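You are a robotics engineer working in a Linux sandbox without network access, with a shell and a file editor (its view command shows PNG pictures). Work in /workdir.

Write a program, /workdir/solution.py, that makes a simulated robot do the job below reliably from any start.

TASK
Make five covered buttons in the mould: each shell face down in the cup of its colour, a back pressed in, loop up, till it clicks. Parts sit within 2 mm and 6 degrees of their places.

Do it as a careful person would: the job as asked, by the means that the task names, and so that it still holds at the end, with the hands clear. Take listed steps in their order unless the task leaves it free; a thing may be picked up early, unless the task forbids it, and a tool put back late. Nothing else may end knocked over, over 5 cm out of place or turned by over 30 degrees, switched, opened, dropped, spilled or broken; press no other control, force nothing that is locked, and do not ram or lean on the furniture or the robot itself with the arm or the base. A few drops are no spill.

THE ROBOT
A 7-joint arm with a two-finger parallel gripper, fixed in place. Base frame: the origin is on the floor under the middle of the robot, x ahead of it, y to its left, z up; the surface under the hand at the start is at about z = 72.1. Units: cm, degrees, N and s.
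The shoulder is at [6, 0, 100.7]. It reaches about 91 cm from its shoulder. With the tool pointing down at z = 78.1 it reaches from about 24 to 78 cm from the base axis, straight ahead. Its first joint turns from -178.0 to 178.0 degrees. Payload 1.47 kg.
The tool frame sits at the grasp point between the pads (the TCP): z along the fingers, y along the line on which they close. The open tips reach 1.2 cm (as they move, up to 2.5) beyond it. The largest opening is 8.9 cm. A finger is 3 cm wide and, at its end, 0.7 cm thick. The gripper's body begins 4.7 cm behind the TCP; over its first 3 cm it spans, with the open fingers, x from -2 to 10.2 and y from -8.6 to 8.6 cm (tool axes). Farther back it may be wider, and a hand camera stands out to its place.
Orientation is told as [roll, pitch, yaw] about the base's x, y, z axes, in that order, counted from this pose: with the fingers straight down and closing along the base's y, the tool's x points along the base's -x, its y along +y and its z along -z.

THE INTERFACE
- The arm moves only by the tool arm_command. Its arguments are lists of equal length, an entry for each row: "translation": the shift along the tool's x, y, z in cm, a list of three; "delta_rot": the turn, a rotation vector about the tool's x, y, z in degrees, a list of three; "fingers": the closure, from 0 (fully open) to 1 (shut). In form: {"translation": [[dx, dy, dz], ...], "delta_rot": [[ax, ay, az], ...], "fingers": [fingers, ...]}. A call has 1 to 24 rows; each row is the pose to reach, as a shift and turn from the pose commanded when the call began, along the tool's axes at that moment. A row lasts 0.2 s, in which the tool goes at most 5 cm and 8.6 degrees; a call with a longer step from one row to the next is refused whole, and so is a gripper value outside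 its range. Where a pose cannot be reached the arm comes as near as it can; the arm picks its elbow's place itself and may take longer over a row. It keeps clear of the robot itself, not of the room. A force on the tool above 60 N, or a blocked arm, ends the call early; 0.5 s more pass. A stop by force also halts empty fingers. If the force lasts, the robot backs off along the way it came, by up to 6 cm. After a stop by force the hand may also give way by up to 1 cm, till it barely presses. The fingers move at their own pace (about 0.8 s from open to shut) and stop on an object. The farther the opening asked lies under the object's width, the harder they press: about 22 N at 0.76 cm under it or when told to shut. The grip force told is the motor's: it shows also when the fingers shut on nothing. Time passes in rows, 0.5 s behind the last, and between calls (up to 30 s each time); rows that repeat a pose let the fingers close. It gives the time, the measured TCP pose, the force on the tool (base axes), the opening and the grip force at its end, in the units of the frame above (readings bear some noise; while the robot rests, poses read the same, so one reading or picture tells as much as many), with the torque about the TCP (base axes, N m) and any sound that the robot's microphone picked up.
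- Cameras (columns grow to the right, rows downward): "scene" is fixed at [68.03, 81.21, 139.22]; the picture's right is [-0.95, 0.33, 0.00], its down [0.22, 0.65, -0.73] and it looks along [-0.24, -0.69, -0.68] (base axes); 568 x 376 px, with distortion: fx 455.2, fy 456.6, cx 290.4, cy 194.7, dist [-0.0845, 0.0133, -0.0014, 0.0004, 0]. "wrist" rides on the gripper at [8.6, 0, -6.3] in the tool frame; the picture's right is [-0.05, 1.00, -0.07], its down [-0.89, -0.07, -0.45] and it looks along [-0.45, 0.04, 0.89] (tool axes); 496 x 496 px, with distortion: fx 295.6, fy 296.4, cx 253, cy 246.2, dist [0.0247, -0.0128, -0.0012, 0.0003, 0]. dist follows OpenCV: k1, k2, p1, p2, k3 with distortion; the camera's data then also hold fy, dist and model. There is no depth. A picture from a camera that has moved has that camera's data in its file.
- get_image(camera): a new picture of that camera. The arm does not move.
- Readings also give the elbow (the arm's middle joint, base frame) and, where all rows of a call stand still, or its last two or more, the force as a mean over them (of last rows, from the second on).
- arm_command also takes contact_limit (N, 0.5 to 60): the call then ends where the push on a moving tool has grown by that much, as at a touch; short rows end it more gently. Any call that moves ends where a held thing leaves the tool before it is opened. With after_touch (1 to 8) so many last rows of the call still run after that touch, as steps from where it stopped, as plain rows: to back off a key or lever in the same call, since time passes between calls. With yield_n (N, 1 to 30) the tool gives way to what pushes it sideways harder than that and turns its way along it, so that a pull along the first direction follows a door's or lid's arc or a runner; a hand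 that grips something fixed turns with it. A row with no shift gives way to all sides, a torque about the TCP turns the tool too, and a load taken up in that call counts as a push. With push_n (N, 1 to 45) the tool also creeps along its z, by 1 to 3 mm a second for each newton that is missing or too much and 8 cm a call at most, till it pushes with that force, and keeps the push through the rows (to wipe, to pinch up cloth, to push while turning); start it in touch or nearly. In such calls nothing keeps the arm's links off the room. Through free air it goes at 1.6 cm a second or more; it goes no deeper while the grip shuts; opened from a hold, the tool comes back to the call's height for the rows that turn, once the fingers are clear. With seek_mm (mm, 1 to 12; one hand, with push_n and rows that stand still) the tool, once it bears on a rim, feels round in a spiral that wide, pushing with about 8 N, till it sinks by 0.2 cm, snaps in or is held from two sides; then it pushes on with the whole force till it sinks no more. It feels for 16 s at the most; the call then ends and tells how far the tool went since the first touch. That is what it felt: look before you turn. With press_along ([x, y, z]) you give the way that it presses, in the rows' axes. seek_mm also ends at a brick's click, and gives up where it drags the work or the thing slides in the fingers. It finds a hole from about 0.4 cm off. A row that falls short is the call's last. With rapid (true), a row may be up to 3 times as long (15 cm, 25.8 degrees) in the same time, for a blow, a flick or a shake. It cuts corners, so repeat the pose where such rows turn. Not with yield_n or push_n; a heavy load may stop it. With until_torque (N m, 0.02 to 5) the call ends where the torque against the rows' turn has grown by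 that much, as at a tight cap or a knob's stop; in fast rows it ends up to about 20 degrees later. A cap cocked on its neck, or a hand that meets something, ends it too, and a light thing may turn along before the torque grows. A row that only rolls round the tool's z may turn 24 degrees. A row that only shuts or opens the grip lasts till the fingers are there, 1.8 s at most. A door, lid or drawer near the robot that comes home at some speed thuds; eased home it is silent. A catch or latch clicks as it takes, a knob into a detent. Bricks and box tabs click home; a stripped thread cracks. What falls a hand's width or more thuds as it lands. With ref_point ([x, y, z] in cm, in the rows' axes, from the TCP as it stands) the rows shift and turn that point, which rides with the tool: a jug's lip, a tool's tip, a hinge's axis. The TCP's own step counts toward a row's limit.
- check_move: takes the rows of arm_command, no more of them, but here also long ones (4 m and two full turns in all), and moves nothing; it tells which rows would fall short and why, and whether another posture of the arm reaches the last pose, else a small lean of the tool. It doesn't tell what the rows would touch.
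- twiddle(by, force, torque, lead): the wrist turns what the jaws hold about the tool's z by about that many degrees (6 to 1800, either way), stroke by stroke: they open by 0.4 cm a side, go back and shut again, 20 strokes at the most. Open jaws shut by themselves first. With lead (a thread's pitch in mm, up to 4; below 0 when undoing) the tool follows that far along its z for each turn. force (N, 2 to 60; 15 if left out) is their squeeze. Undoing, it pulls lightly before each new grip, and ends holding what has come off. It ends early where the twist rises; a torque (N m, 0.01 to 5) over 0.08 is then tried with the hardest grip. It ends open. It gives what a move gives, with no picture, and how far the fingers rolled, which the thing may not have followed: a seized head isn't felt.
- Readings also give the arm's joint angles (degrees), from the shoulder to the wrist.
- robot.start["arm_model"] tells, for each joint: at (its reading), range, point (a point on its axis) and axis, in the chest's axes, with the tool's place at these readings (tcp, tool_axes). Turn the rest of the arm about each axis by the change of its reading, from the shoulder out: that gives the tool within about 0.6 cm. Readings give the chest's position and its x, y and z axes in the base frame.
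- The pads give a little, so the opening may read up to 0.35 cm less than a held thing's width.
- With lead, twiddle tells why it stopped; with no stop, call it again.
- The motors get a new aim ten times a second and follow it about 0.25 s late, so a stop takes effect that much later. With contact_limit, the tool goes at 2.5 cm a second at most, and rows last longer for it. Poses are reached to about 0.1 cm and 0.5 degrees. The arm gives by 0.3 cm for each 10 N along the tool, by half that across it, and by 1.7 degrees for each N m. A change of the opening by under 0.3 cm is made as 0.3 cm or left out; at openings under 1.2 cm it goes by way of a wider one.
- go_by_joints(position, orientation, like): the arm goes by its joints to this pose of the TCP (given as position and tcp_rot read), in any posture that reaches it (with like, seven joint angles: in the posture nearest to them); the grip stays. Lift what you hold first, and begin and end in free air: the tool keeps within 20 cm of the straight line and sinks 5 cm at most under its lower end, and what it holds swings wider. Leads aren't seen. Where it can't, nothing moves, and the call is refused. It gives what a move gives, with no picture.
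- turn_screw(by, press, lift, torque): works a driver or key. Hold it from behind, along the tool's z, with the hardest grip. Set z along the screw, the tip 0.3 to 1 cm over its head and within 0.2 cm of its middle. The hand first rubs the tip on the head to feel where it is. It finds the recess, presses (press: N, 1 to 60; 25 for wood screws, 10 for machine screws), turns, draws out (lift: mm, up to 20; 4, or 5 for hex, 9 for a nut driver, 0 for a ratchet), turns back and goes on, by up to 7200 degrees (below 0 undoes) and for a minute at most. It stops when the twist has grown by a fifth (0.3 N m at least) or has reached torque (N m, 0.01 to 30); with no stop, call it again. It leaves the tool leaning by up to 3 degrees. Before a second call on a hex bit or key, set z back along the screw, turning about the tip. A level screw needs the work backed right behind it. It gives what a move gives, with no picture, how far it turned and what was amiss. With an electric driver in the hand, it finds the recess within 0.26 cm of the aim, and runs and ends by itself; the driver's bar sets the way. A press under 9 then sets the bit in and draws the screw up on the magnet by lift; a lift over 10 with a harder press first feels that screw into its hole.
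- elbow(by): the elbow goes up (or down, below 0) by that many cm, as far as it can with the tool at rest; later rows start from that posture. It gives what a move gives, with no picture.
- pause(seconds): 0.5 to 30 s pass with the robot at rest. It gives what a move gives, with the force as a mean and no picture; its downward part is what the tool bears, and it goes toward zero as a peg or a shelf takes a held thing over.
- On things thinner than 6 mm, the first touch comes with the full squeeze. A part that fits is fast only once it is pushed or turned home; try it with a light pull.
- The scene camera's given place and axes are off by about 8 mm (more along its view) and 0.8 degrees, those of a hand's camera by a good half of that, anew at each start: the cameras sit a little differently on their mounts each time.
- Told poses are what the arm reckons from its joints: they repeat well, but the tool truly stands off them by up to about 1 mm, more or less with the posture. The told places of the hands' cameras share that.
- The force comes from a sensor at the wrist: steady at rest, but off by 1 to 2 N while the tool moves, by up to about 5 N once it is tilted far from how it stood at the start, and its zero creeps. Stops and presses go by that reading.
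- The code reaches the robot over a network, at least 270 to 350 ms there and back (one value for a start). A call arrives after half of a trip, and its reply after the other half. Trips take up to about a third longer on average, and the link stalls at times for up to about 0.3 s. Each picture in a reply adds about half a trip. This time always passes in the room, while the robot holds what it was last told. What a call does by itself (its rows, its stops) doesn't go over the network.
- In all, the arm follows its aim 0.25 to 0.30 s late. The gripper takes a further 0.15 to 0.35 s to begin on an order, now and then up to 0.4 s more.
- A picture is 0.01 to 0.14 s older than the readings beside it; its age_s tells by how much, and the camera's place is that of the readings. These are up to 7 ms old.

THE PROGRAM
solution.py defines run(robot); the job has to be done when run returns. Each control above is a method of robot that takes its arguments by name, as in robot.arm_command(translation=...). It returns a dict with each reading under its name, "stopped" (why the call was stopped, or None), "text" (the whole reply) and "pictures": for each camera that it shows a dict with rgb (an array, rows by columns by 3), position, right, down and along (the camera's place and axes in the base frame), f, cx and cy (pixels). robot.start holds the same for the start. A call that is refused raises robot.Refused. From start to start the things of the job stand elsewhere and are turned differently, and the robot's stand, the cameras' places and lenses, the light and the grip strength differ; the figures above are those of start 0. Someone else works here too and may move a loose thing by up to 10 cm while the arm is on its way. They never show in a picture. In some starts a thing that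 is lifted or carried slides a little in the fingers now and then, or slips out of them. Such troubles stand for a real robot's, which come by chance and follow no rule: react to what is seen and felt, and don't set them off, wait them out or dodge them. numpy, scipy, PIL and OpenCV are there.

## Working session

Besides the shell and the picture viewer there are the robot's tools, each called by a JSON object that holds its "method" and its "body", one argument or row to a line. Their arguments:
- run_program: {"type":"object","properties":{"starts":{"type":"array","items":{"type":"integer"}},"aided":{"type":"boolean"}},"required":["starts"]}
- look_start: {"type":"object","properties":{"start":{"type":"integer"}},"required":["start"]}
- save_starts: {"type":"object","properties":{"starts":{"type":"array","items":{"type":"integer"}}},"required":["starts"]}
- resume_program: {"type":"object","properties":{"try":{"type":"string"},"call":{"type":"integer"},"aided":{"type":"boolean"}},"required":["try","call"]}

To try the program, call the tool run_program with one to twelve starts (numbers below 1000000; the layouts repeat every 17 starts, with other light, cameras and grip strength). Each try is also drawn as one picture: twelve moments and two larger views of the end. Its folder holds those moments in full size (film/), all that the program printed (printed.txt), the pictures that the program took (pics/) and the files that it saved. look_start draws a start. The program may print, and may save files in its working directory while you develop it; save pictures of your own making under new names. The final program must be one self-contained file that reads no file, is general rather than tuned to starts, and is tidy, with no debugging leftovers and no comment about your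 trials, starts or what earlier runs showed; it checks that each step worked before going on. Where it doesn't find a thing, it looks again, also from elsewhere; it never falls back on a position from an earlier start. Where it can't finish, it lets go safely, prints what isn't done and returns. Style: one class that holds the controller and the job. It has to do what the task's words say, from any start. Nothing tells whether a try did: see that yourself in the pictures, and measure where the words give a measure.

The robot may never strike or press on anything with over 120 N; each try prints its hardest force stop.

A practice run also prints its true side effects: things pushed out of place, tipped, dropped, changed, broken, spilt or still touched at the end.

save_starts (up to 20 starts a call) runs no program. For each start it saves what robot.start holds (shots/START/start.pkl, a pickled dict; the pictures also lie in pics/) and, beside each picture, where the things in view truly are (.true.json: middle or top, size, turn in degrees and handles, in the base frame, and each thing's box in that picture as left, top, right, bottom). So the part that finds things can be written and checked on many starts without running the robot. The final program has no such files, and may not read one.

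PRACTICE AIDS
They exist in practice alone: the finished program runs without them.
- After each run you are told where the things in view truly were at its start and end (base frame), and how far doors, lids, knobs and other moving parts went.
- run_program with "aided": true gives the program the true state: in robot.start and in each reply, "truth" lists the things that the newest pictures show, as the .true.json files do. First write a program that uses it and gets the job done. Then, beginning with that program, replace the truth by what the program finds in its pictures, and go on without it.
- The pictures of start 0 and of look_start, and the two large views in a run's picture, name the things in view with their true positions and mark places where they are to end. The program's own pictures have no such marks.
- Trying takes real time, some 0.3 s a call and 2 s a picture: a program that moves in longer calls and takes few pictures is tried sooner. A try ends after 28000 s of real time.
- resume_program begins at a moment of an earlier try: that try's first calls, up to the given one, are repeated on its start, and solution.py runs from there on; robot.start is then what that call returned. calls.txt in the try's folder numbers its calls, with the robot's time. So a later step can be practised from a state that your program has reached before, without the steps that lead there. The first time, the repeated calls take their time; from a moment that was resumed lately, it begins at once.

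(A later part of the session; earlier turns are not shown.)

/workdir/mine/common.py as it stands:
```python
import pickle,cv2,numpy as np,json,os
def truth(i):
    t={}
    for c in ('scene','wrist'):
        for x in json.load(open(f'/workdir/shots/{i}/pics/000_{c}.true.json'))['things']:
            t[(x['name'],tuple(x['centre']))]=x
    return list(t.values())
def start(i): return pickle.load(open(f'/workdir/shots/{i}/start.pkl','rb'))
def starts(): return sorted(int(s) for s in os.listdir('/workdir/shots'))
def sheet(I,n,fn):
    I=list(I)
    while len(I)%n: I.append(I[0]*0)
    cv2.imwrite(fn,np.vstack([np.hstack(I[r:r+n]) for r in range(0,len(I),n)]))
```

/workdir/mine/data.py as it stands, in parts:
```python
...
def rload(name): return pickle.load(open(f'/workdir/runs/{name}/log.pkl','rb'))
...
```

```bash
cd /workdir && cat src/o_job.py src/z_dev.py; cat mine/data.py mine/pics.py mine/calls.py mine/ed.py
```

```text
    # ---- taking a part

    def best_pose(self, poses, costs, neighbours=None):
        """The one of these low poses that is best to come down to."""
        costs = costs + self.crowding(poses, neighbours) + self.crowding(self.drawn_back(poses))
        note('best', poses[(costs + 1e-4 * (np.abs(poses[:, 3] - self.pose[3]) + 0.5 * np.abs(poses[:, 3]))).argmin()], costs.min())  #DEV
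        return (costs + 1e-4 * (np.abs(poses[:, 3] - self.pose[3]) + 0.5 * np.abs(poses[:, 3]))).argmin()

    def screening(self, poses, place):
        """How much of the camera's line of sight to a place runs through other things."""
        camera = poses[:, :3] + self.axes(poses) @ self.camera
        line = place + (camera - place)[:, None] * np.linspace(0.1, 0.9, 12)[:, None]
        return (1 - self.room_distance(line) / 1.5).clip(0, 1.5).mean(1)

    def plan_grasp(self, part):
        """A pose to grip a part at, and whether that grip is square enough to fit the part with."""
        self.opening = 2 * self.radius(part) + 1.2 if part.kind == "shell" else 2.2
        aligned = part.loop - self.bearing(part.foot)
        spins, leans = grid(SPINS + wrap(aligned, 5), np.arange(-30.0, 61, 5)).reshape(-1, 2).T
        height, dip = GRIP[part.kind]
        slope = np.tan(np.radians(np.abs(leans))) + 1e-9
        aside = (1.25 * np.cos(np.radians(leans)) - dip / slope).clip(0)
        tips = part.foot + (np.sign(leans) * aside)[:, None] * heading(self.bearing(part.foot) + spins)
        tips[:, 2] += height * self.layout[3] + aside * slope
        poses = np.column_stack([tips, spins, leans])
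        width = 2 * self.radius(part) if part.kind == "shell" else 2 * LOOP_HALF[1]
        poses[:, :3] += (TIP_REACH - tip_reach(width)) * self.axes(poses)[..., 2]
        askew = np.abs(wrap(spins - aligned, 180)) * (part.kind == "back")
        square = (leans == 0) & (askew < 1)
        costs = 0.3 * ~square + 0.006 * np.abs(leans) + 0.0008 * (leans - 35).clip(0) ** 2 + 0.004 * askew
        costs += self.screening(self.drawn_back(poses), part.foot)
        best = self.best_pose(poses, costs, self.neighbours(part.foot))
        return poses[best], square[best]

    def look_from_elsewhere(self, place, tried):
        """A picture of a place with the camera well away from where it was tried."""
        poses = grid([place[0]], [place[1]], [self.table], SPINS[::4], np.arange(-15.0, 46, 10)).reshape(-1, 5)
        poses = np.concatenate([self.drawn_back(poses, height) for height in (9, 14)])
        cameras = poses[:, :3] + self.axes(poses) @ self.camera
        costs = 10 * self.crowding(poses) + 2 * self.screening(poses, place) - 2 * unit(cameras - place)[:, 2]
        costs += sum(np.exp(-np.linalg.norm(cameras - view.place, axis=1) / 5) for view in tried)
        self.travel(poses[(costs + 1e-3 * np.abs(poses[:, 3] - self.pose[3])).argmin()])
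        return self.look()

    def locate(self, kind, size, colour):
        """Look at the likeliest places from close by till the wanted part shows clearly."""
        def wanted(part):
            return (part.kind, part.size, part.colour) == (kind, size, colour)

        def promise(part):
            doubt = 0.35 if part.grain > 0.1 and (part.kind == kind or part.size == size) else 0.0
            return min(part.trust, 0.8) * (1.0 if wanted(part) else doubt) - 0.001 * np.linalg.norm(part.foot - self.pose[:3])

        for shift in (None, 8.0):
            if shift is not None:
                self.take_stock([self.regain_mould(), *self.survey(shift * self.random.uniform(-1, 1))])
            tried = []
            for _ in range(10):
                guess = max(self.parts, key=promise, default=None)
                if guess is None or promise(guess) < 0.1:
                    break
                self.travel(self.drawn_back(self.plan_grasp(guess)[0]))
                for again in range(3):
                    tried.append(self.look_from_elsewhere(guess.foot, tried) if again else self.look())
                    seen = self.note_parts(tried[-1], guess.foot, 14)
                    note('seen', guess.foot, [(p.kind, p.size, p.colour, p.foot[:2], p.trust, p.grain) for p in seen if p.trust > .3])  #DEV
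                    here = [part for part in seen if np.linalg.norm(part.foot - guess.foot) < 2.0 and part.trust > (0.6, 0.45, 0.3)[again]]
                    if here and wanted(here[0]):
                        return here[0]
                    if here or any(wanted(part) and part.trust > 0.7 for part in seen):
                        break
                guess.trust *= 0.5
        raise RuntimeError("the part was not found")

    def grip(self, part, pose):
        """Come down on a part, grip it and lift it."""
        hover = self.drawn_back(pose)
        if np.abs(hover - self.pose).max() > 2:
            self.travel(hover)
        self.move(self.drawn_back(pose, pose[2] - self.table + 1.5), stride=2.0)
        self.move(pose, stride=0.4, contact_limit=6.0)
        width = 2 * self.radius(part) if part.kind == "shell" else 2 * LOOP_HALF[1] * self.layout[3]
        self.set_fingers(max(width - 0.9, 0.0))
        self.read_pose()
        part.width = self.reading["gripper_width"]
        part.offset = (part.foot - self.pose[:3]) @ self.aim_axes
        part.lean = pose[4]
        part.square = abs(part.width - width) < 0.25
        note('grip', part.width, width, part.offset, self.reading['grasp_force'])  #DEV
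        if part.width < width - (0.4 if part.kind == "shell" else 0.15):
            raise RuntimeError("the fingers shut on nothing")
        self.held = part
        self.forget(part.foot)
        self.move(hover, stride=1.5)

    def free_spot(self, lean):
        """A pose with the fingertips on a bare part of the table, handy for the hand and the mould."""
        xy = self.layout[:2] + steps(14, 2) * 2.0
        spots = at_height(xy, self.table)
        reach = self.polar(spots)[:, 0]
        gaps = [self.open_ground(xy), self.room_distance(spots + 2 * UP) - 4, 72 - reach, reach - 34 - 0.25 * abs(lean)]
        costs = (5.5 - np.min(gaps, 0)).clip(0) ** 2 / 4 + 0.004 * np.linalg.norm(xy - self.pose[:2], axis=1)
        costs += 0.003 * np.linalg.norm(xy - self.layout[:2], axis=1)
        order = np.argsort(costs)[:40]
        poses = np.array([[*spots[i], spin, lean] for i in order for spin in SPINS[::2]])
        upright = self.crowding(poses * [1, 1, 1, 1, 0]).reshape(len(order), -1).clip(0, 1).mean(1)
        return poses[self.best_pose(poses, np.repeat(costs[order] + upright, len(SPINS[::2])), self.neighbours(self.shoulder))]

    def set_down(self):
        """Put the held part on a free spot of the table."""
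        part = self.held
        spot = self.free_spot(part.lean)
        pose = np.concatenate([spot[:3] - self.axes(spot) @ part.offset, spot[3:]])
        self.travel(self.drawn_back(pose))
        rest = self.touch_down(pose, 0.9, 0.8)
        note('set down', spot, rest)  #DEV
        part.foot, part.loop, part.trust = spot[:3], self.bearing(pose) + pose[3], 1.0
        self.parts.append(part)
        self.let_go()

    def let_go(self):
        """Open the fingers a little and draw back; gives the part that they held."""
        part, self.held = self.held, None
        self.set_fingers(max(part.width + 0.9, 1.6))
        self.move(self.drawn_back(self.pose, HOVER + 2), stride=2.0)
        return part

    def fetch(self, kind, size, colour):
        """Take a part squarely; one that lies awkwardly is first brought to a free spot."""
        for _ in range(3):
            part = self.locate(kind, size, colour)
            pose, square = self.plan_grasp(part)
            self.grip(part, pose)
            if square and part.square and part.trust > 0.6:
                return
            self.set_down()
        raise RuntimeError("the part could not be gripped squarely")

    # ---- the job

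    def in_cup(self, view, cup, kind):
        """Whether the picture shows this cup's shell, or a back in that, lying flat in its middle."""
        floor = self.table + self.layout[3] * SEAT[kind]
        middle = cup_places(self.layout)[cup]
        parts = find_parts(view, middle, 4, floor, self.layout[3])
        note('in cup', kind, [(p.kind, p.size, p.colour, (p.foot - at_height(middle, p.foot[2])) @ view.tool, p.trust) for p in parts])  #DEV
        return any((part.kind, part.size) == (kind, CUP_SIZES[cup]) and part.trust > 0.4
                   and np.linalg.norm(part.foot[:2] - middle) < 0.25 for part in parts)

    def check_cup(self, cup, kind):
        """Whether a part of this kind is home in a cup, seen from here or else from other sides."""
        tried = []
        for again in range(3):
            place = at_height(cup_places(self.layout)[cup], self.table + CUP_TOP)
            tried.append(self.look_from_elsewhere(place, tried) if again else self.look())
            if self.in_cup(tried[-1] if self.track_mould(tried[-1]) else self.regain_mould(), cup, kind):
                return True
        return False

    def lower_into(self, cup):
        """Bring the held part over a cup, measure the cup from there and lower the part till it rests."""
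        def poses():
            foot = at_height(cup_places(self.layout)[cup], self.table + SEAT[self.held.kind] * self.layout[3])
            poses = np.array([[*foot, spin, 0.0] for spin in (self.pose[3], *SPINS)])
            poses[:, :3] -= self.axes(poses) @ self.held.offset
            return poses

        for _ in range(4):
            self.travel(self.drawn_back(poses()[self.best_pose(poses(), 0.0)]))
            if not self.track_mould(self.look()):
                self.regain_mould()
            elif np.linalg.norm(poses()[0, :2] - self.pose[:2]) < 1.0:
                rest = self.touch_down(poses()[0], 1.1, 0.6)
                note(self.held.kind, 'rest', rest)  #DEV
                if rest > 0.42:
                    raise RuntimeError("the part came to rest too high")
                return
        raise RuntimeError("the cup could not be measured")

    def seat_shell(self, cup):
        self.fetch("shell", CUP_SIZES[cup], self.colours[cup])
        self.lower_into(cup)
        self.lost = self.let_go()
        if not self.check_cup(cup, "shell"):
            raise RuntimeError("the shell is not in its cup")
        self.lost = None
        self.seated.add(cup)

    def press(self):
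        """Push down in steps, keeping the push straight, till a click is heard; then ease off."""
        start, idle = self.pose, self.force()
        inward = -heading(self.bearing(start))
        for _ in range(20):
            push = self.force() - idle
            clicked = any(sound in str(self.reading.get("heard")) for sound in ("snap", "click"))
            note('press', push, self.reading['position'], self.reading['gripper_width'])  #DEV
            if clicked or push[2] > 48:
                break
            step = 0.35 * (0.5 * inward - UP) + (0.015 * push * [1, 1, 0]).clip(-0.15, 0.15)
            self.send([self.pose + [*step, 0, 0]] * 3)
        self.send(self.sweep(self.pose, start, 0.5))
        if not clicked:
            raise RuntimeError("the back did not click")

    def fit_back(self, cup):
        self.fetch("back", CUP_SIZES[cup], None)
        self.lower_into(cup)
        self.press()
        self.clicked.add(cup)
        self.let_go()
        if not self.check_cup(cup, "back"):
            print(f"The {self.colours[cup]} button clicked, but it doesn't look right.")

    def find_lost(self):
        """Look for a part that slipped."""
        part, self.lost = self.lost, None
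        place = at_height(self.pose[:2], self.table)
        place += np.clip(part.foot - place, -3, 3)
        tried = []
        for _ in range(3):
            known = [old.foot for old in self.parts if old.trust > 0.5]
            tried.append(self.look_from_elsewhere(place, tried))
            for new in self.note_parts(tried[-1], place, 14):
                if (new.kind, new.size, new.colour) == (part.kind, part.size, part.colour) and new.trust > 0.6 and all(
                        np.linalg.norm(new.foot - foot) > 2 for foot in known):
                    note('found lost', new.foot, part.foot)  #DEV
                    return
        note('LOST')  #DEV

    def recover(self):
        """Come up from a step that went wrong, and put down what the hand still holds."""
        self.read_pose()
        self.move(self.drawn_back(self.pose, max(HOVER, self.pose[2] - self.table)))
        if self.held:
            self.set_down()
        if self.lost:
            self.find_lost()

    def make_buttons(self):
        """Seat the shells, then fit the backs; a step that fails is tried again."""
        failures = np.zeros(len(CUP_SIZES), int)
        troubled = False
        while waiting := [cup for cup in range(len(CUP_SIZES)) if cup not in self.clicked and failures[cup] < 10]:
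            cup = min(waiting, key=lambda cup: (failures[cup] // 4, cup in self.seated))
            try:
                if troubled:
                    self.recover()
                troubled = False
                note('STEP', cup, cup in self.seated)  #DEV
                (self.fit_back if cup in self.seated else self.seat_shell)(cup)
            except (RuntimeError, self.robot.Refused) as trouble:
                print(f"The {self.colours[cup]} button: {trouble}")
                note('TROUBLE', str(trouble), self.reading['text'])  #DEV
                failures[cup] += 1
                troubled = True

    def work(self):
        self.prepare()
        self.make_buttons()
        self.recover()
        self.look_at_mould(self.pose[3], 14)


def run(robot):
    ButtonMaker(robot).work()


import pickle, time, traceback
NOTES = []; LOG = []; CALLS = []
def fmt(x):
    if isinstance(x, (float, np.floating)): return '%.2f' % x
    if isinstance(x, (list, tuple, np.ndarray)): return '[' + ' '.join(fmt(y) for y in x) + ']'
    return str(x).replace('\n', ' | ')
def note(*a): NOTES.append('c%d p%d t%.0f ' % (len(CALLS), len(LOG), Rec.t) + ' '.join(fmt(x) for x in a))
class Rec:
    t = 0
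    def __init__(s, robot): s.r = robot; s.start = robot.start; s.last = robot.start; s.Refused = robot.Refused
    def __getattr__(s, n):
        def f(**k):
            o = getattr(s.r, n)(**k)
            CALLS.append((n, k, {a: b for a, b in o.items() if a != 'pictures'}))
            if 'position' in o: s.last = o; Rec.t = o.get('time_s', 0)
            if n == 'get_image': LOG.append((len(CALLS), s.last, o))
            if n == 'elbow': note('elbow', k['by'], o['joint angles'])
            if 'heard' in o['text']: note('HEARD', [l for l in o['text'].split('\n') if 'heard' in l])
            return o
        return f
MODE = 'none'
class Dropper(ButtonMaker):
    def drop(self, cup):
        rng = np.random.default_rng(int(time.time()))
        out = heading(self.layout[2] + (90 if cup < 3 else -90) + rng.uniform(-25, 25))
        d = rng.uniform(0.4, 4.5) if MODE == 'collect' else rng.uniform(*DROP)
        place = at_height(cup_places(self.layout)[cup], self.table + HOVER)
        poses = np.array([[*place, spin, 0.0] for spin in (self.pose[3], *SPINS)])
        far = poses + [*(out * 6), 0, 0]
        k = (self.crowding(poses) + self.crowding(far) + 1e-4 * np.abs(poses[:, 3] - self.pose[3])).argmin()
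        if self.crowding(far)[k] > .6: d = min(d, 2)
        self.travel(poses[k] + [*(out * d), 0, 0])
        note('DROP', self.held.kind, self.held.size, cup, d)
        part, self.held = self.held, None
        self.set_fingers(part.width + 1.2)
        return part
class Collector(Dropper):
    def make_buttons(self):
        backs = int(time.time()) % 2
        for cup in range(5):
            for _ in range(3):
                try:
                    if backs and cup not in self.seated: self.seat_shell(cup)
                    self.fetch(*(("back", CUP_SIZES[cup], None) if backs else ("shell", CUP_SIZES[cup], self.colours[cup])))
                    part = self.drop(cup); place = at_height(self.pose[:2], self.table); tried = []
                    for _ in range(4): tried.append(self.look_from_elsewhere(place, tried))
                    note('VIEWS', part.kind, part.size, part.colour, cup, place, sorted(self.seated))
                    break
                except RuntimeError as e:
                    note('TROUBLE', str(e)); self.recover()
def run(robot):
    robot = Rec(robot); J = dict(none=ButtonMaker, collect=Collector)[MODE](robot); t0 = time.process_time()
    try: J.work()
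    except Exception: note(traceback.format_exc()); raise
    finally:
        note('cpu', time.process_time() - t0)
        open('notes.txt', 'w').write('\n'.join(NOTES) + '\n')
        state = {k: v for k, v in vars(J).items() if k != 'robot'}
        if J.room is not None: state['room'] = SimpleNamespace(corner=J.room.corner, distances=J.room.distances.astype(np.float32))
        pickle.dump(dict(start=robot.start, log=LOG, calls=CALLS, state=state), open('log.pkl', 'wb'))
from common import *
import glob
LAY=pickle.load(open('/workdir/mine/layouts.pkl','rb'))
def logs():
    out={}
    for f in sorted(glob.glob('/workdir/runs/00[678]_start*/log.pkl')):
        out[int(f.split('start')[1].split('/')[0])]=f
    return dict(sorted(out.items()))
def load(i): return pickle.load(open(logs()[i],'rb'))
def draw(v,rings,col=(255,255,255),k=1,im=None):
    import S
    if im is None: im=cv2.resize(v.rgb[:,:,::-1].astype(np.uint8),None,fx=k,fy=k,interpolation=cv2.INTER_CUBIC)
    for c in rings:
        for p in S.ring_pixels(c,S.spokes(30)): cv2.circle(im,tuple((((p+.5)*k-.5)*16).astype(int)),10,col,-1,cv2.LINE_AA,4)
    return im
CAL=pickle.load(open('/workdir/mine/cal.pkl','rb'))
def views(k):
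    import S
    d=load(k); V=[]
    for t,r,g in d['log']:
        v=S.make_view(g['pictures']['wrist'],r); S.remount(v,CAL[k][:6]); S.mask_hand(v,.2); v.tag=t; V.append(v)
    return V
def parts(k): return [t for t in LAY[k%17] if 'shell' in t['name'] or 'button back' in t['name']]
def runs(pat='0*'):
    return [f.split('/')[3] for f in sorted(glob.glob(f'/workdir/runs/{pat}/log.pkl')) if int(f.split('/')[3][:3])>=9]
def rload(name): return pickle.load(open(f'/workdir/runs/{name}/log.pkl','rb'))
def rviews(d,idx=None,cal=True):
    import S
    V=[]
    for i,(c,r,g) in enumerate(d['log']):
        if idx is not None and i+1 not in idx: continue
        v=S.make_view(g['pictures']['wrist'],r); v.truth=g.get('truth'); v.n=i+1
        if cal: S.remount(v,d['state']['mount']); S.mask_hand(v,.3)
        V.append(v)
    return V
def job(d):
    import S,types
    J=S.ButtonMaker(types.SimpleNamespace(start=d['start'])); vars(J).update(d['state']); J.held=None
    return J
import sys
from data import *
def show(run,idx,n=4,crop=None,k=1):
    d=pickle.load(open(f'/workdir/runs/{run}/log.pkl','rb')); I=[]
    for i in idx:
        im=d['log'][i-1][2]['pictures']['wrist']['rgb'][:,:,::-1].copy()
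        if crop: im=cv2.resize(im[crop[0]:crop[1],crop[2]:crop[3]],None,fx=k,fy=k,interpolation=cv2.INTER_CUBIC)
        cv2.putText(im,str(i),(5,20),0,.6,(255,255,255),2); I.append(im)
    sheet(I,min(n,len(I)),'/workdir/mine/s.png')
if __name__=='__main__':
    c=sys.argv[1]=='-c'; a=sys.argv[1+c:]
    show(a[0],[int(x) for x in a[1:]],4,(220,460,130,370) if c else None,2)
import sys
from data import *
from S import *
np.set_printoptions(linewidth=250,precision=1,suppress=True)
d=rload(sys.argv[1]); J=job(d)
for c in range(int(sys.argv[2]),int(sys.argv[3])+1):
    n,k,o=d['calls'][c-1]
    if 'position' not in o: print(c,n); continue
    J.reading=o; J.read_pose()
    print(c,n[:5],len(k.get('fingers',[])),o['time_s'],J.pose[:2],J.polar(J.pose)-[0,0,J.table,0,0],o['wrist_force'],o['gripper_width'],np.array(o['joint angles']).round(),o['stopped'] or '',[l for l in o['text'].split('\n')[12:] if 'chest' not in l])
def sub(f,*pairs):
    s=open('/workdir/src/'+f).read()
    for a,b in zip(pairs[::2],pairs[1::2]):
        assert s.count(a)==1,(f,a,s.count(a))
        s=s.replace(a,b)
    open('/workdir/src/'+f,'w').write(s)
def cut(f,a,b,new):
    s=open('/workdir/src/'+f).read()
    i=s.index(a); j=s.index(b,i) if b else len(s)
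    open('/workdir/src/'+f,'w').write(s[:i]+new+s[j:])
```

```bash
cd /workdir && ls runs/012_start36; grep -v ' best \| track \| press \| stock ' runs/012_start36/notes.txt | cut -c1-260 | sed -n 45,130p
```

```text
calls.txt
film
film.png
log.pkl
notes.txt
pics
printed.txt
solution.py
c189 p81 t346 seen [36.08 76.15 72.45] [[back large None [36.10 76.13] 1.00 0.07]]
c191 p82 t351 seen [65.67 50.98 72.45] [[back large None [65.67 50.99] 1.00 0.07]]
c193 p83 t356 seen [63.31 31.98 72.45] [[back large None [63.26 31.95] 1.00 0.07]]
c195 p84 t360 seen [42.88 34.04 72.45] [[shell large blue [42.85 34.03] 1.00 0.07]]
c195 p84 t360 TROUBLE the part was not found time_s: 360.0 | position: [42.93, 34.15, 81.39] | tcp_rot: [-0.2, -0.1, 78.6] | wrist_force: [0.6, -0.3, 0.0] | moment: [0.04, 0.09, 0.0] | gripper_width: 4.75 | grasp_force: 0.1 | joint angles: [57.7, 19.2, -15.4, 
c196 p84 t362 STEP 2 False
c198 p85 t363 seen [42.85 34.03 72.45] [[shell large blue [42.88 34.04] 1.00 0.07]]
c201 p85 t368 grip 3.59 3.62 [-0.04 -0.02 0.53] 22.70
c206 p86 t381 shell rest 0.06
c209 p87 t384 in cup shell [[shell large blue [-0.02 0.00 0.00] 1.00]]
c209 p87 t384 STEP 3 False
c211 p88 t388 seen [10.88 54.78 72.45] [[shell small yellow [10.80 54.73] 1.00 0.07] [shell large grey [21.20 51.63] 0.93 0.06]]
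c214 p88 t394 grip 2.75 2.76 [-0.03 -0.07 0.53] 21.10
c219 p89 t407 shell rest 0.12
c222 p90 t411 in cup shell [[shell small yellow [0.00 0.04 0.00] 1.00]]
c222 p90 t411 STEP 4 False
c224 p91 t414 seen [24.84 63.51 72.45] [[shell small pink [24.81 63.46] 1.00 0.07] [shell large grey [21.25 51.64] 0.57 0.09]]
c227 p91 t419 grip 2.75 2.76 [-0.04 -0.01 0.60] 22.60
c232 p92 t433 shell rest 0.05
c235 p93 t437 in cup shell [[shell small pink [0.03 -0.04 0.00] 1.00]]
c235 p93 t437 STEP 0 True
c237 p94 t440 seen [63.26 31.95 72.45] [[back large None [63.27 31.95] 1.00 0.07]]
c240 p94 t446 grip 0.49 0.36 [0.01 -0.06 0.71] 26.50
c245 p95 t459 back rest 0.15
c252 p95 t469 HEARD [heard: snap]
c256 p96 t475 in cup back [[back large None [0.04 0.01 0.00] 1.00]]
c256 p96 t475 STEP 2 True
c258 p97 t482 seen [36.10 76.13 72.45] [[back large None [36.08 76.13] 1.00 0.07]]
c261 p97 t488 grip 1.24 0.36 [-1.39 -0.06 0.60] 27.60
c263 p97 t494 TROUBLE the part slipped out of the fingers time_s: 494.5 | position: [28.27, 55.46, 80.95] | tcp_rot: [0.3, 35.1, -152.0] | wrist_force: [-0.1, -0.2, -0.4] | moment: [0.05, -0.04, 0.02] | gripper_width: 0.49 | grasp_force: 26.1 | joint angles: [
c270 p100 t503 LOST
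c270 p100 t503 STEP 2 True
c271 p100 t508 HEARD [heard: thud]
c272 p101 t508 seen [65.67 50.99 72.45] [[back large None [65.67 50.98] 1.00 0.07]]
c275 p101 t514 grip 0.49 0.36 [-1.14 -0.05 0.74] 26.00
c279 p101 t526 set down [56.05 39.40 72.45 -30.00 25.00] 0.01
c283 p102 t532 seen [56.05 39.40 72.45] [[back small None [59.77 46.57] 1.00 0.07] [back large None [56.13 39.35] 1.00 0.07]]
c286 p102 t538 grip 0.49 0.36 [-0.00 -0.02 0.65] 26.60
c291 p103 t549 back rest 0.12
c295 p103 t555 HEARD [heard: snap]
c299 p104 t560 in cup back [[back large None [-0.08 0.02 -0.00] 1.00]]
c299 p104 t560 STEP 3 True
c301 p105 t564 seen [59.77 46.57 72.45] [[back small None [59.74 46.55] 0.97 0.08]]
c304 p105 t569 grip 0.49 0.36 [0.01 -0.03 0.71] 26.40
c306 p105 t573 TROUBLE the part slipped out of the fingers time_s: 573.2 | position: [58.4, 40.77, 81.53] | tcp_rot: [-0.2, -5.1, 117.9] | wrist_force: [0.0, 0.0, 0.1] | moment: [-0.01, 0.01, -0.01] | gripper_width: 0.0 | grasp_force: 22.4 | joint angles: [43.
c313 p108 t581 found lost [57.13 39.52 72.45] [59.74 46.55 72.45]
c313 p108 t581 STEP 3 True
c315 p109 t586 seen [57.13 39.52 72.45] []
c317 p110 t588 seen [57.13 39.52 72.45] []
c319 p111 t591 seen [57.13 39.52 72.45] [[shell small yellow [57.11 39.45] 0.41 0.12]]
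c321 p112 t597 seen [26.62 43.23 72.45] [[back small None [26.63 43.26] 0.90 0.07] [shell large grey [21.26 51.65] 1.00 0.05]]
c324 p112 t602 grip 0.49 0.36 [0.07 -0.02 0.78] 26.00
c329 p113 t613 back rest 0.13
c335 p113 t622 HEARD [heard: snap]
c339 p114 t627 in cup back [[back small None [-0.06 -0.05 -0.00] 1.00]]
c339 p114 t627 STEP 4 True
c341 p115 t631 seen [57.11 39.45 72.45] []
c343 p116 t633 seen [57.11 39.45 72.45] [[back small None [57.28 39.47] 0.63 0.09]]
c347 p116 t642 grip 0.49 0.36 [-0.30 -0.08 1.24] 26.10
c352 p117 t654 back rest 0.02
c373 p117 t688 TROUBLE the back did not click time_s: 688.0 | position: [45.77, 43.9, 78.47] | tcp_rot: [0.0, 0.2, -132.3] | wrist_force: [0.4, -0.9, 2.2] | moment: [0.03, -0.05, -0.01] | gripper_width: 0.43 | grasp_force: 26.0 | joint angles: [62.1, 37.4, -16
c377 p117 t698 set down [42.04 35.42 72.45 0.00 0.00] -0.01
c379 p117 t701 STEP 4 True
c381 p118 t703 seen [42.04 35.42 72.45] []
c383 p119 t706 seen [42.04 35.42 72.45] [[back small None [42.10 35.72] 0.43 0.09]]
c385 p120 t708 seen [42.04 35.42 72.45] [[back small None [42.02 35.92] 0.50 0.12]]
c389 p120 t718 grip 0.43 0.36 [-0.30 0.17 1.26] 25.70
c390 p120 t720 TROUBLE the part slipped out of the fingers time_s: 719.5 | position: [41.93, 35.7, 80.93] | tcp_rot: [0.4, -0.6, -158.9] | wrist_force: [0.4, -0.4, -0.6] | moment: [0.04, 0.08, -0.02] | gripper_width: 0.0 | grasp_force: 23.1 | joint angles: [68
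c395 p122 t724 found lost [39.17 38.95 72.45] [42.02 35.92 72.45]
c395 p122 t724 STEP 4 True
c397 p123 t730 seen [39.17 38.95 72.45] []
c401 p124 t739 seen [39.17 38.95 72.45] []
c403 p125 t741 seen [39.17 38.95 72.45] []
c405 p126 t744 seen [39.17 38.95 72.45] []
c407 p127 t749 seen [39.17 38.95 72.45] [[back small None [39.28 38.88] 1.00 0.10]]
c411 p127 t758 grip 0.59 0.36 [0.02 0.23 1.17] 27.00
c416 p128 t769 back rest -0.02
c437 p128 t802 TROUBLE the back did not click time_s: 802.5 | position: [45.46, 43.94, 78.4] | tcp_rot: [0.0, -0.2, 124.3] | wrist_force: [-0.3, -0.4, 2.4] | moment: [0.06, 0.06, -0.02] | gripper_width: 0.57 | grasp_force: 26.7 | joint angles: [46.4, 36.0, 1.9
c441 p128 t813 set down [42.03 35.39 72.45 -100.00 0.00] -0.01
c443 p128 t816 STEP 4 True
c445 p129 t818 seen [42.03 35.39 72.45] []
c447 p130 t820 seen [42.03 35.39 72.45] [[shell small yellow [42.19 35.86] 0.53 0.09]]
c473 p143 t866 seen [42.46 35.61 72.45] []
c475 p144 t868 seen [42.46 35.61 72.45] [[shell small yellow [42.24 35.69] 0.50 0.09]]
c477 p145 t873 seen [33.50 57.49 72.45] [[back large None [33.48 57.40] 0.83 0.07]]
c477 p145 t873 TROUBLE the part was not found time_s: 873.4 | position: [33.74, 57.4, 81.32] | tcp_rot: [-0.3, 0.2, 34.7] | wrist_force: [0.1, -0.9, -0.1] | moment: [0.11, 0.01, -0.02] | gripper_width: 2.19 | grasp_force: 0.1 | joint angles: [64.1, 42.3, 0.2, 
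```

```bash
cd /workdir/mine && python3 calls.py 012_start36 255 275
```

```text
255 arm_c 3 474.6 [40.2 52.4] [  62.5   56.9    8.5 -142.1    0.3] [0.3, -0.3, 0.3] 1.59 [ 63.  38.  -8.  85.   6.  57. 139.]  []
256 get_image
257 arm_c 21 481.6 [34.5 73.7] [ 79.   68.8   6.5 -11.5  35. ] [-0.1, -0.4, -0.1] 2.19 [ 62.  54.   9.  76. -39.  19.  41.]  []
258 get_image
259 arm_c 3 484.6 [36.  75.9] [ 81.6  68.4   2.8 -10.2  35.2] [0.0, -0.7, -0.5] 2.19 [ 62.  65.  10.  63. -37.  20.  37.]  []
260 arm_c 5 486.6 [36.5 76.8] [ 82.6  68.3   1.3 -10.6  35.2] [0.1, -0.6, 1.0] 2.19 [ 63.  69.  10.  57. -36.  22.  36.]  []
261 arm_c 2 488.4 [36.6 76.8] [ 82.6  68.3   1.3 -10.6  34.8] [0.5, -0.4, 2.0] 1.24 [ 63.  70.  11.  57. -36.  23.  35.]  []
262 arm_c 5 491.2 [34.4 73.6] [ 78.9  68.9   6.3 -10.7  35. ] [-0.7, -0.6, -0.3] 1.24 [ 62.  54.   9.  76. -38.  19.  40.]  []
263 arm_c 9 494.5 [29.5 56.1] [ 60.9  67.2   6.5 -39.4  35.1] [-0.1, -0.2, -0.4] 0.49 [ 87.  28. -17. 116. -56.  20.  96.]  []
264 arm_c 1 495.6 [29.5 56.2] [ 60.9  67.2   6.5 -39.4  34.9] [-0.1, -0.1, -0.4] 0.49 [ 87.  28. -17. 116. -56.  20.  96.]  []
265 arm_c 2 497.1 [29.2 56.7] [ 61.2  67.7   9.1 -30.4  25.4] [0.1, -0.3, -0.4] 0.49 [ 71.  24.  -1. 115. -35.  23.  63.]  []
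266 get_image
267 arm_c 2 499.9 [24.6 53.5] [ 56.6  70.8  14.  -29.7  34.7] [-0.2, -0.5, -0.2] 0.49 [ 81.  10.  -8. 128. -56.  20.  82.]  []
268 get_image
269 arm_c 6 502.6 [33.5 59.8] [ 65.8  65.3  14.  -30.2  -5. ] [0.3, 0.5, -0.1] 0.49 [61. 48.  6. 59. -2. 78. 31.]  []
270 get_image
271 arm_c 11 507.7 [63.9 50.8] [ 77.   41.3   6.7 -29.4  25.1] [0.1, -0.3, -0.8] 2.19 [ 49.  55.  -8.  67. -12.  37.  42.]  ['heard: thud']
272 get_image
273 arm_c 3 510.0 [65.7 51. ] [ 78.5  40.5   2.4 -27.5  25. ] [-0.4, -0.6, 0.0] 2.19 [ 47.  63.  -7.  60. -11.  36.  40.]  []
274 arm_c 4 511.8 [66.4 51.1] [ 79.1  40.2   1.1 -27.4  25. ] [-0.3, -0.3, -0.4] 2.19 [ 47.  67.  -7.  56. -11.  36.  40.]  []
275 arm_c 2 514.4 [66.4 51.1] [ 79.1  40.2   1.2 -27.3  25.1] [-0.6, -0.5, 1.7] 0.49 [ 47.  67.  -7.  56. -11.  36.  40.]  []
```

```bash
cd /workdir; grep -v ' best \| track \| press ' runs/012_start36/notes.txt | cut -c1-420 | sed -n 1,52p
```

```text
c26 p12 t38 calibrate 7 12 [0.29 -0.45 -0.39 -0.31 0.46 -0.18 72.36 44.06 47.44 333.44 0.95] 0.89
c26 p12 t38 stock [[shell large green [33.25 39.56] 1.00] [shell large blue [42.89 34.08] 1.00] [back large None [63.33 31.99] 1.00] [back large None [65.66 51.05] 1.00] [back small None [59.76 46.63] 1.00] [back large None [36.09 76.20] 1.00] [shell large red [30.38 62.14] 1.00] [shell large grey [21.22 51.67] 1.00] [shell small pink [24.79 63.52] 1.00] [shell small yellow [10.78 54.75] 1.00] [back small None [26.61
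c33 p15 t59 elbow 2.23 [34.40 35.30 21.30 90.20 -14.40 57.40 -1.10]
c35 p16 t63 calibrate 12 16 [0.25 -0.44 -0.45 -0.33 0.52 -0.16 72.45 44.06 47.41 333.44 0.95] 0.92
c36 p16 t68 elbow 3.51 [37.90 37.60 16.60 91.70 -12.80 52.80 -122.20]
c39 p16 t77 table 72.45 [0.20 -0.60 0.40]
c40 p16 t79 calibrate 12 16 [0.25 -0.45 -0.45 -0.33 0.52 -0.16 72.45 44.06 47.41 333.44 0.95] 0.92
c40 p16 t79 stock [[shell large green [33.25 39.56] 1.00] [shell large blue [42.89 34.06] 1.00] [back large None [63.32 31.98] 1.00] [back large None [65.65 51.03] 1.00] [back small None [59.75 46.61] 1.00] [back large None [36.09 76.18] 1.00] [shell large red [30.38 62.12] 1.00] [shell large grey [21.22 51.66] 1.00] [shell small pink [24.79 63.50] 1.00] [shell small yellow [10.79 54.74] 1.00] [back small None [26.61
c40 p16 t79 STEP 0 False
c42 p17 t89 seen [30.38 62.12 72.45] [[shell large red [30.39 62.10] 1.00 0.07] [shell small pink [24.83 63.48] 1.00 0.06] [shell large grey [21.26 51.69] 0.67 0.07]]
c45 p17 t94 grip 3.56 3.62 [-0.02 0.04 0.42] 22.30
c50 p18 t106 shell rest 0.19
c53 p19 t110 in cup shell [[shell large red [0.00 0.02 0.00] 1.00]]
c53 p19 t110 STEP 1 False
c55 p20 t112 seen [33.25 39.56 72.45] [[back small None [26.62 43.23] 1.00 0.06] [shell large green [33.23 39.52] 1.00 0.07]]
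c59 p20 t118 grip 3.56 3.62 [0.02 -0.02 0.54] 22.40
c63 p21 t125 TROUBLE the part slipped out of the fingers time_s: 125.3 | position: [45.31, 49.95, 79.65] | tcp_rot: [0.1, -0.1, -1.6] | wrist_force: [0.9, 0.1, -0.1] | moment: [-0.02, 0.12, -0.01] | gripper_width: 2.67 | grasp_force: 0.1 | joint angles: [40.0, 44.2, 15.8, 83.4, -13.6, 54.2, -118.8] | elbow: [23.49, 16.5, 118.21] | joints allow a turn about the tool's z of: [330.0, -70.0] | chest position: [-0.02, 0.0
c70 p24 t135 LOST
c70 p24 t135 STEP 1 False
c72 p25 t138 seen [42.90 34.07 72.45] [[shell large blue [42.86 34.09] 1.00 0.07]]
c74 p26 t142 seen [63.32 31.98 72.45] [[back large None [63.30 31.96] 1.00 0.07]]
c76 p27 t147 seen [65.65 51.03 72.45] [[back large None [65.67 50.99] 1.00 0.07]]
c78 p28 t151 seen [36.09 76.18 72.45] [[back large None [36.10 76.13] 1.00 0.07]]
c80 p29 t156 seen [10.79 54.74 72.45] [[shell small yellow [10.80 54.78] 1.00 0.07] [shell large grey [21.21 51.68] 0.78 0.11]]
c104 p41 t194 stock [[back small None [59.76 46.59] 0.87] [shell large blue [42.92 34.07] 1.00] [back large None [63.30 31.97] 1.00] [back large None [65.66 50.99] 1.00] [back large None [36.05 76.13] 1.00] [shell small pink [24.81 63.47] 1.00] [shell small yellow [10.81 54.73] 1.00] [back small None [26.64 43.23] 1.00] [shell large grey [21.25 51.63] 1.00]]
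c106 p42 t201 seen [21.25 51.63 72.45] [[shell small yellow [10.87 54.79] 1.00 0.10] [shell large grey [21.26 51.70] 1.00 0.07] [shell small pink [24.82 63.49] 0.51 0.06]]
c108 p43 t203 seen [24.81 63.47 72.45] [[shell small pink [24.82 63.51] 1.00 0.07] [shell large grey [21.24 51.64] 0.60 0.16]]
c110 p44 t207 seen [36.05 76.13 72.45] [[back large None [36.03 76.11] 1.00 0.07]]
c111 p44 t209 elbow 2.32 [88.00 56.10 -22.40 77.70 -19.60 16.30 55.90]
c113 p45 t213 seen [65.66 50.99 72.45] [[back large None [65.66 50.96] 1.00 0.07]]
c115 p46 t217 seen [63.30 31.97 72.45] [[back large None [63.30 31.99] 1.00 0.07]]
c117 p47 t221 seen [42.92 34.07 72.45] [[shell large blue [42.91 34.09] 1.00 0.07]]
c117 p47 t221 TROUBLE the part was not found time_s: 220.6 | position: [43.01, 34.02, 81.22] | tcp_rot: [0.4, -0.1, -103.2] | wrist_force: [0.4, -0.4, 0.2] | moment: [0.06, 0.05, -0.02] | gripper_width: 4.75 | grasp_force: 0.1 | joint angles: [30.1, 19.2, 13.1, 120.5, -7.2, 40.9, -29.0] | elbow: [17.91, 8.3, 126.71] | joints allow a turn about the tool's z of: [250.0, -180.0] | chest position: [-0.02, 0.02, 100.68] |
c118 p47 t222 STEP 1 False
c142 p59 t261 stock [[shell large blue [42.88 34.06] 1.00] [back large None [63.30 32.01] 1.00] [back small None [59.75 46.62] 1.00] [back large None [65.64 51.03] 1.00] [back large None [36.08 76.17] 1.00] [shell small pink [24.81 63.49] 1.00] [shell small yellow [10.79 54.75] 1.00] [back small None [26.64 43.23] 1.00] [shell large grey [21.25 51.64] 1.00]]
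c144 p60 t268 seen [21.25 51.64 72.45] [[shell small yellow [10.85 54.75] 1.00 0.10] [shell large grey [21.25 51.66] 1.00 0.07] [shell small pink [24.81 63.47] 0.53 0.06]]
c146 p61 t271 seen [24.81 63.49 72.45] [[shell large grey [21.24 51.66] 0.65 0.14]]
c147 p61 t273 elbow 2.69 [65.70 48.40 11.90 72.10 -10.00 60.80 -51.50]
c149 p62 t276 seen [24.81 63.49 72.45] [[shell large grey [21.24 51.67] 1.00 0.11] [shell small pink [24.81 63.48] 1.00 0.09] [back large None [36.07 76.13] 0.70 0.13]]
c151 p63 t280 seen [36.08 76.17 72.45] [[back large None [36.10 76.12] 1.00 0.07]]
c153 p64 t284 seen [65.64 51.03 72.45] [[back large None [65.67 50.99] 1.00 0.07]]
c154 p64 t286 elbow 3.46 [60.70 59.80 -23.00 64.30 -6.70 40.10 59.00]
c156 p65 t290 seen [63.30 32.01 72.45] [[back large None [63.30 31.99] 1.00 0.07]]
c158 p66 t293 seen [42.88 34.06 72.45] [[shell large blue [42.89 34.07] 1.00 0.07]]
c158 p66 t293 TROUBLE the part was not found time_s: 293.1 | position: [42.91, 33.93, 81.42] | tcp_rot: [0.5, 0.2, -101.9] | wrist_force: [0.7, 0.3, -0.9] | moment: [-0.05, 0.11, -0.01] | gripper_width: 4.75 | grasp_force: 0.0 | joint angles: [28.0, 18.8, 15.1, 121.0, -7.8, 40.7, -29.8] | elbow: [17.89, 7.9, 126.8] | joints allow a turn about the tool's z of: [250.0, -180.0] | chest position: [-0.02, 0.02, 100.68] | 
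c159 p66 t295 STEP 1 False
c183 p78 t332 stock [[shell large blue [42.88 34.04] 1.00] [back large None [63.31 31.98] 1.00] [back small None [59.76 46.59] 1.00] [back large None [65.67 50.98] 1.00] [back large None [36.08 76.15] 1.00] [shell large grey [21.22 51.66] 1.00] [shell small pink [24.79 63.50] 1.00] [shell small yellow [10.78 54.74] 1.00] [back small None [26.62 43.23] 1.00]]
c185 p79 t340 seen [21.22 51.66 72.45] [[shell small yellow [10.88 54.78] 1.00 0.10] [shell large grey [21.27 51.69] 1.00 0.07] [shell small pink [24.85 63.50] 0.37 0.06]]
c187 p80 t343 seen [24.79 63.50 72.45] [[shell small pink [24.84 63.51] 1.00 0.07]]
c189 p81 t346 seen [36.08 76.15 72.45] [[back large None [36.10 76.13] 1.00 0.07]]
c191 p82 t351 seen [65.67 50.98 72.45] [[back large None [65.67 50.99] 1.00 0.07]]
c193 p83 t356 seen [63.31 31.98 72.45] [[back large None [63.26 31.95] 1.00 0.07]]
```

```bash
cd /workdir && grep -v ' best \| track \| press \| stock ' runs/012_start36/notes.txt | cut -c1-160 | sed -n 130,200p; cat runs/012_start36/printed.txt | cut -c1-200
```

```text
c477 p145 t873 TROUBLE the part was not found time_s: 873.4 | position: [33.74, 57.4, 81.32] | tcp_rot: [-0.3, 0.2, 34.7] | wrist_force: [0.1, -0.9, -0.1] | mom
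c478 p145 t875 STEP 1 False
c480 p146 t877 seen [21.26 51.65 72.45] [[shell large grey [21.19 51.62] 0.94 0.07]]
c506 p159 t923 seen [21.24 51.65 72.45] [[shell large grey [21.24 51.68] 1.00 0.07]]
c508 p160 t926 seen [33.50 57.42 72.45] [[back large None [33.50 57.43] 1.00 0.07]]
c510 p161 t929 seen [42.12 35.85 72.45] []
c512 p162 t932 seen [42.12 35.85 72.45] [[shell small yellow [42.18 35.84] 0.30 0.09]]
c514 p163 t934 seen [42.12 35.85 72.45] [[back small None [42.48 35.74] 0.50 0.12]]
c514 p163 t934 TROUBLE the part was not found time_s: 934.2 | position: [26.43, 36.9, 88.22] | tcp_rot: [0.1, 45.0, -170.8] | wrist_force: [-0.3, -0.7, -0.9] | 
c515 p163 t936 STEP 1 False
c541 p176 t979 seen [21.25 51.64 72.45] [[shell large grey [21.24 51.68] 1.00 0.07]]
c543 p177 t985 seen [33.56 57.42 72.45] [[back large None [33.46 57.43] 0.77 0.07]]
c544 p177 t987 elbow 2.06 [51.70 42.90 17.20 82.30 -13.70 56.70 -143.80]
c546 p178 t989 seen [42.17 35.84 72.45] []
c548 p179 t993 seen [42.17 35.84 72.45] [[shell small yellow [42.18 35.92] 0.30 0.09]]
c550 p180 t996 seen [42.17 35.84 72.45] []
c550 p180 t996 TROUBLE the part was not found time_s: 995.7 | position: [56.24, 28.61, 88.16] | tcp_rot: [0.2, 45.0, -38.5] | wrist_force: [0.4, 0.2, 0.3] | mom
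c551 p180 t997 STEP 1 False
c577 p193 t1044 seen [21.23 51.65 72.45] [[shell large grey [21.26 51.67] 1.00 0.07]]
c579 p194 t1047 seen [42.51 35.55 72.45] []
c581 p195 t1049 seen [42.51 35.55 72.45] []
c583 p196 t1052 seen [42.51 35.55 72.45] []
c583 p196 t1052 TROUBLE the part was not found time_s: 1051.7 | position: [43.24, 19.87, 88.2] | tcp_rot: [0.1, 45.1, -99.8] | wrist_force: [-0.2, -0.4, -1.0] |
c584 p196 t1053 STEP 1 False
c610 p209 t1098 seen [21.26 51.64 72.45] [[shell large grey [21.25 51.68] 1.00 0.07]]
c612 p210 t1101 seen [42.14 35.83 72.45] []
c614 p211 t1103 seen [42.14 35.83 72.45] [[shell small yellow [42.18 35.84] 0.30 0.09]]
c616 p212 t1106 seen [42.14 35.83 72.45] [[back small None [42.16 35.90] 0.37 0.12]]
c616 p212 t1106 TROUBLE the part was not found time_s: 1105.7 | position: [43.02, 20.16, 88.25] | tcp_rot: [0.5, 45.1, -99.3] | wrist_force: [-0.5, -0.5, -1.0] 
c617 p212 t1107 STEP 4 True
c619 p213 t1110 seen [42.16 35.90 72.45] []
c621 p214 t1114 seen [42.16 35.90 72.45] [[shell small yellow [42.21 35.79] 0.40 0.09]]
c623 p215 t1116 seen [42.16 35.90 72.45] [[shell small yellow [42.05 36.21] 0.50 0.12]]
c625 p216 t1119 seen [42.05 36.21 72.45] []
c627 p217 t1124 seen [42.05 36.21 72.45] [[back small None [42.38 35.75] 0.47 0.12]]
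c631 p217 t1134 grip 1.92 0.36 [-0.10 0.03 0.73] 27.70
c635 p217 t1144 TROUBLE the part slipped out of the fingers time_s: 1143.6 | position: [42.15, 35.67, 76.29] | tcp_rot: [0.2, -0.1, -115.7] | wrist_force: [0.9,
c642 p220 t1151 LOST
c642 p220 t1151 STEP 4 True
c667 p232 t1195 HEARD [heard: thud, thud]
c668 p233 t1195 seen [33.55 57.44 72.45] [[back large None [33.47 57.39] 0.77 0.07]]
c668 p233 t1195 TROUBLE the part was not found time_s: 1194.8 | position: [33.48, 57.5, 81.26] | tcp_rot: [0.0, 0.3, 36.0] | wrist_force: [0.0, -0.1, -0.3] | mo
c669 p233 t1196 STEP 4 True
c695 p246 t1243 seen [33.49 57.44 72.45] [[back large None [33.46 57.42] 0.77 0.07]]
c695 p246 t1243 TROUBLE the part was not found time_s: 1242.6 | position: [33.39, 57.45, 81.38] | tcp_rot: [0.1, 0.2, 32.0] | wrist_force: [0.3, -0.3, -0.5] | m
c696 p246 t1244 STEP 4 True
c722 p259 t1290 seen [33.49 57.42 72.45] [[back large None [33.50 57.45] 1.00 0.07]]
c722 p259 t1290 TROUBLE the part was not found time_s: 1290.5 | position: [33.58, 57.31, 81.38] | tcp_rot: [0.2, 0.1, -143.3] | wrist_force: [-0.2, -0.5, -0.7] 
c723 p259 t1292 STEP 1 False
c725 p260 t1294 seen [21.24 51.66 72.45] [[shell large grey [21.26 51.68] 1.00 0.07] [back large None [33.50 57.50] 0.36 0.06]]
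c751 p273 t1338 seen [21.21 51.65 72.45] [[shell large grey [21.23 51.67] 1.00 0.07]]
c753 p274 t1344 seen [33.54 57.43 72.45] [[back large None [33.49 57.45] 0.80 0.07]]
c753 p274 t1344 TROUBLE the part was not found time_s: 1344.5 | position: [33.56, 57.38, 81.37] | tcp_rot: [0.0, 0.1, 36.2] | wrist_force: [0.2, -0.1, -0.7] | m
c754 p274 t1346 STEP 1 False
c755 p274 t1348 elbow 2.17 [53.40 42.80 14.90 82.30 -12.00 56.50 -145.10]
c781 p287 t1391 seen [21.24 51.66 72.45] [[shell large grey [21.27 51.70] 1.00 0.07]]
c783 p288 t1393 seen [33.50 57.47 72.45] [[back large None [33.48 57.43] 1.00 0.07]]
c783 p288 t1393 TROUBLE the part was not found time_s: 1393.2 | position: [33.47, 57.5, 81.41] | tcp_rot: [0.0, -0.3, -142.7] | wrist_force: [0.3, -0.1, -0.7] |
c784 p288 t1396 STEP 4 True
c810 p301 t1440 seen [33.53 57.45 72.45] [[back large None [33.51 57.44] 1.00 0.07]]
c810 p301 t1440 TROUBLE the part was not found time_s: 1439.5 | position: [33.53, 57.39, 81.56] | tcp_rot: [0.3, -0.2, -141.8] | wrist_force: [0.2, 0.0, -0.6] |
c811 p301 t1442 STEP 4 True
c837 p314 t1486 seen [33.54 57.41 72.45] [[back large None [33.52 57.42] 1.00 0.07]]
c837 p314 t1486 TROUBLE the part was not found time_s: 1485.8 | position: [33.63, 57.36, 81.52] | tcp_rot: [0.5, -0.1, -143.0] | wrist_force: [0.0, -0.2, -0.7] 
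c840 p315 t1490 cpu 101.75
The green button: the part slipped out of the fingers
The green button: the part was not found
The green button: the part was not found
The green button: the part was not found
The blue button: the part slipped out of the fingers
The yellow button: the part slipped out of the fingers
The pink button: the back did not click
The pink button: the part slipped out of the fingers
The pink button: the back did not click
The pink button: the part was not found
The green button: the part was not found
The green button: the part was not found
The green button: the part was not found
The green button: the part was not found
The pink button: the part slipped out of the fingers
The pink button: the part was not found
The pink button: the part was not found
The pink button: the part was not found
The green button: the part was not found
The green button: the part was not found
The pink button: the part was not found
The pink button: the part was not found
```

```bash
cd /workdir/mine && cat > t15.py <<'E'
from data import *
d=rload('012_start36')
for i in (20,21,22,23,24,30,85,86,87,96):
    t=d['log'][i-1][2].get('truth')
    print(i,[(x['name'],x.get('middle'),x.get('tilt'),x.get('turn')) for x in t if 'green' in x['name'] and 'shell' in x['name']])
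print(d['log'][21][2]['truth'])
E
python3 t15.py; python3 calls.py 012_start36 58 66; python3 pics.py 012_start36 21 22 23 24 106 118 121 129
```

```text
20 [('green button shell', None, 0, None)]
21 [('green button shell', None, 0, None)]
22 [('green button shell', None, 0, None)]
23 [('green button shell', None, 0, None)]
24 [('green button shell', None, 0, None)]
30 [('green button shell', None, 0, None)]
85 [('green button shell', None, 0, None)]
86 [('green button shell', None, 0, None)]
87 [('green button shell', None, 0, None)]
96 [('green button shell', None, 0, None)]
[{'name': 'red button shell', 'centre': [40.2, 52.4, 74.6], 'size': [3.6, 3.6, 1.0], 'yaw': 176.0, 'tilt': 0, 'foot_top_z': [74.1, 75.2]}, {'name': 'green button shell', 'centre': [45.3, 49.8, 74.6], 'size': [3.6, 3.6, 1.0], 'yaw': -128.0, 'tilt': 0, 'foot_top_z': [74.1, 75.2]}, {'name': 'blue button shell', 'centre': [42.9, 34.0, 72.9], 'size': [3.6, 3.6, 1.0], 'yaw': 101.0, 'tilt': 0, 'foot_top_z': [72.4, 73.5]}, {'name': 'yellow button shell', 'centre': [10.8, 54.7, 72.9], 'size': [2.8, 2.8, 1.0], 'yaw': -172.0, 'tilt': 0, 'foot_top_z': [72.4, 73.5]}, {'name': 'pink button shell', 'centre': [24.8, 63.5, 72.9], 'size': [2.8, 2.8, 1.0], 'yaw': 115.0, 'tilt': 0, 'foot_top_z': [72.4, 73.5]}, {'name': 'large button back', 'centre': [63.3, 31.9, 73.2], 'size': [3.1, 3.1, 1.6], 'yaw': 66.0, 'tilt': 0, 'foot_top_z': [72.4, 74.0]}, {'name': 'large button back', 'centre': [65.7, 50.9, 73.2], 'size': [3.1, 3.1, 1.6], 'yaw': 147.0, 'tilt': 0, 'foot_top_z': [72.4, 74.0]}, {'name': 'large button back', 'centre': [36.1, 76.1, 73.2], 'size': [3.1, 3.1, 1.6], 'yaw': -72.0, 'tilt': 0, 'foot_top_z': [72.4, 74.0]}, {'name': 'small button back', 'centre': [59.8, 46.5, 73.2], 'size': [2.3, 2.3, 1.6], 'yaw': -62.0, 'tilt':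 0, 'foot_top_z': [72.4, 74.0]}, {'name': 'small button back', 'centre': [26.6, 43.2, 73.2], 'size': [2.3, 2.3, 1.6], 'yaw': -64.0, 'tilt': 0, 'foot_top_z': [72.4, 74.0]}, {'name': 'button mould', 'centre': [44.1, 47.5, 73.6], 'size': [17.6, 11.4, 2.4], 'yaw': -27.0, 'tilt': 0, 'foot_top_z': [72.4, 74.8]}, {'name': 'lint roller', 'centre': [48.4, 64.4, 74.9], 'size': [21.3, 5.0, 5.0], 'yaw': 131.0, 'tilt': 0, 'foot_top_z': [72.4, 77.5], 'handles': [[52.0, 60.2, 74.9]]}, {'name': 'grey button shell', 'centre': [21.3, 51.6, 72.9], 'size': [3.6, 3.6, 1.0], 'yaw': 90.0, 'tilt': 0, 'foot_top_z': [72.4, 73.5]}, {'name': 'small green basket', 'centre': [85.5, 38.2, 75.5], 'size': [19.7, 15.6, 6.2], 'yaw': 122.0, 'tilt': 0, 'foot_top_z': [72.4, 78.6]}]
58 arm_c 4 117.1 [33.3 39.5] [ 48.   55.4   0.5 126.7   0.2] [0.4, -0.1, 0.1] 4.75 [  36.   24.   19.  126.  -14.   32. -117.]  []
59 arm_c 2 118.4 [33.3 39.5] [ 48.   55.4   0.5 126.2   0.2] [0.7, 0.1, 0.1] 3.56 [  36.   24.   19.  126.  -14.   32. -116.]  []
60 arm_c 4 120.2 [33.1 39.5] [ 47.9  55.5   6.5 126.6  -0.1] [0.2, 0.1, -0.2] 3.56 [  34.   16.   22.  126.  -10.   40. -120.]  []
61 arm_c 8 123.2 [45.4 50. ] [ 63.7  51.8   6.5 126.6  -0.1] [0.7, -0.3, -0.4] 3.56 [  40.   43.   16.   83.  -13.   56. -119.]  []
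62 get_image
63 arm_c 7 125.3 [45.3 50. ] [ 63.6  51.8   4.7 126.6  -0.1] [0.9, 0.1, -0.1] 2.67 [  40.   44.   16.   83.  -14.   54. -119.] stopped in row 5: the held thing left the tool; the commanded pose is now the measured one ['stopped in row 5: the held thing left the tool; the commanded pose is now the measured one']
64 arm_c 1 126.4 [45.3 49.9] [ 63.5  51.8   6.5 126.6  -0.1] [0.6, -0.3, -0.4] 2.67 [  40.   43.   16.   83.  -13.   56. -119.]  []
65 arm_c 4 128.2 [46.5 47.1] [ 62.1  49.3   9.  130.1  25. ] [0.7, 0.1, -0.4] 2.67 [  32.   61.   22.   48.   -1.   91. -132.]  []
66 get_image
```

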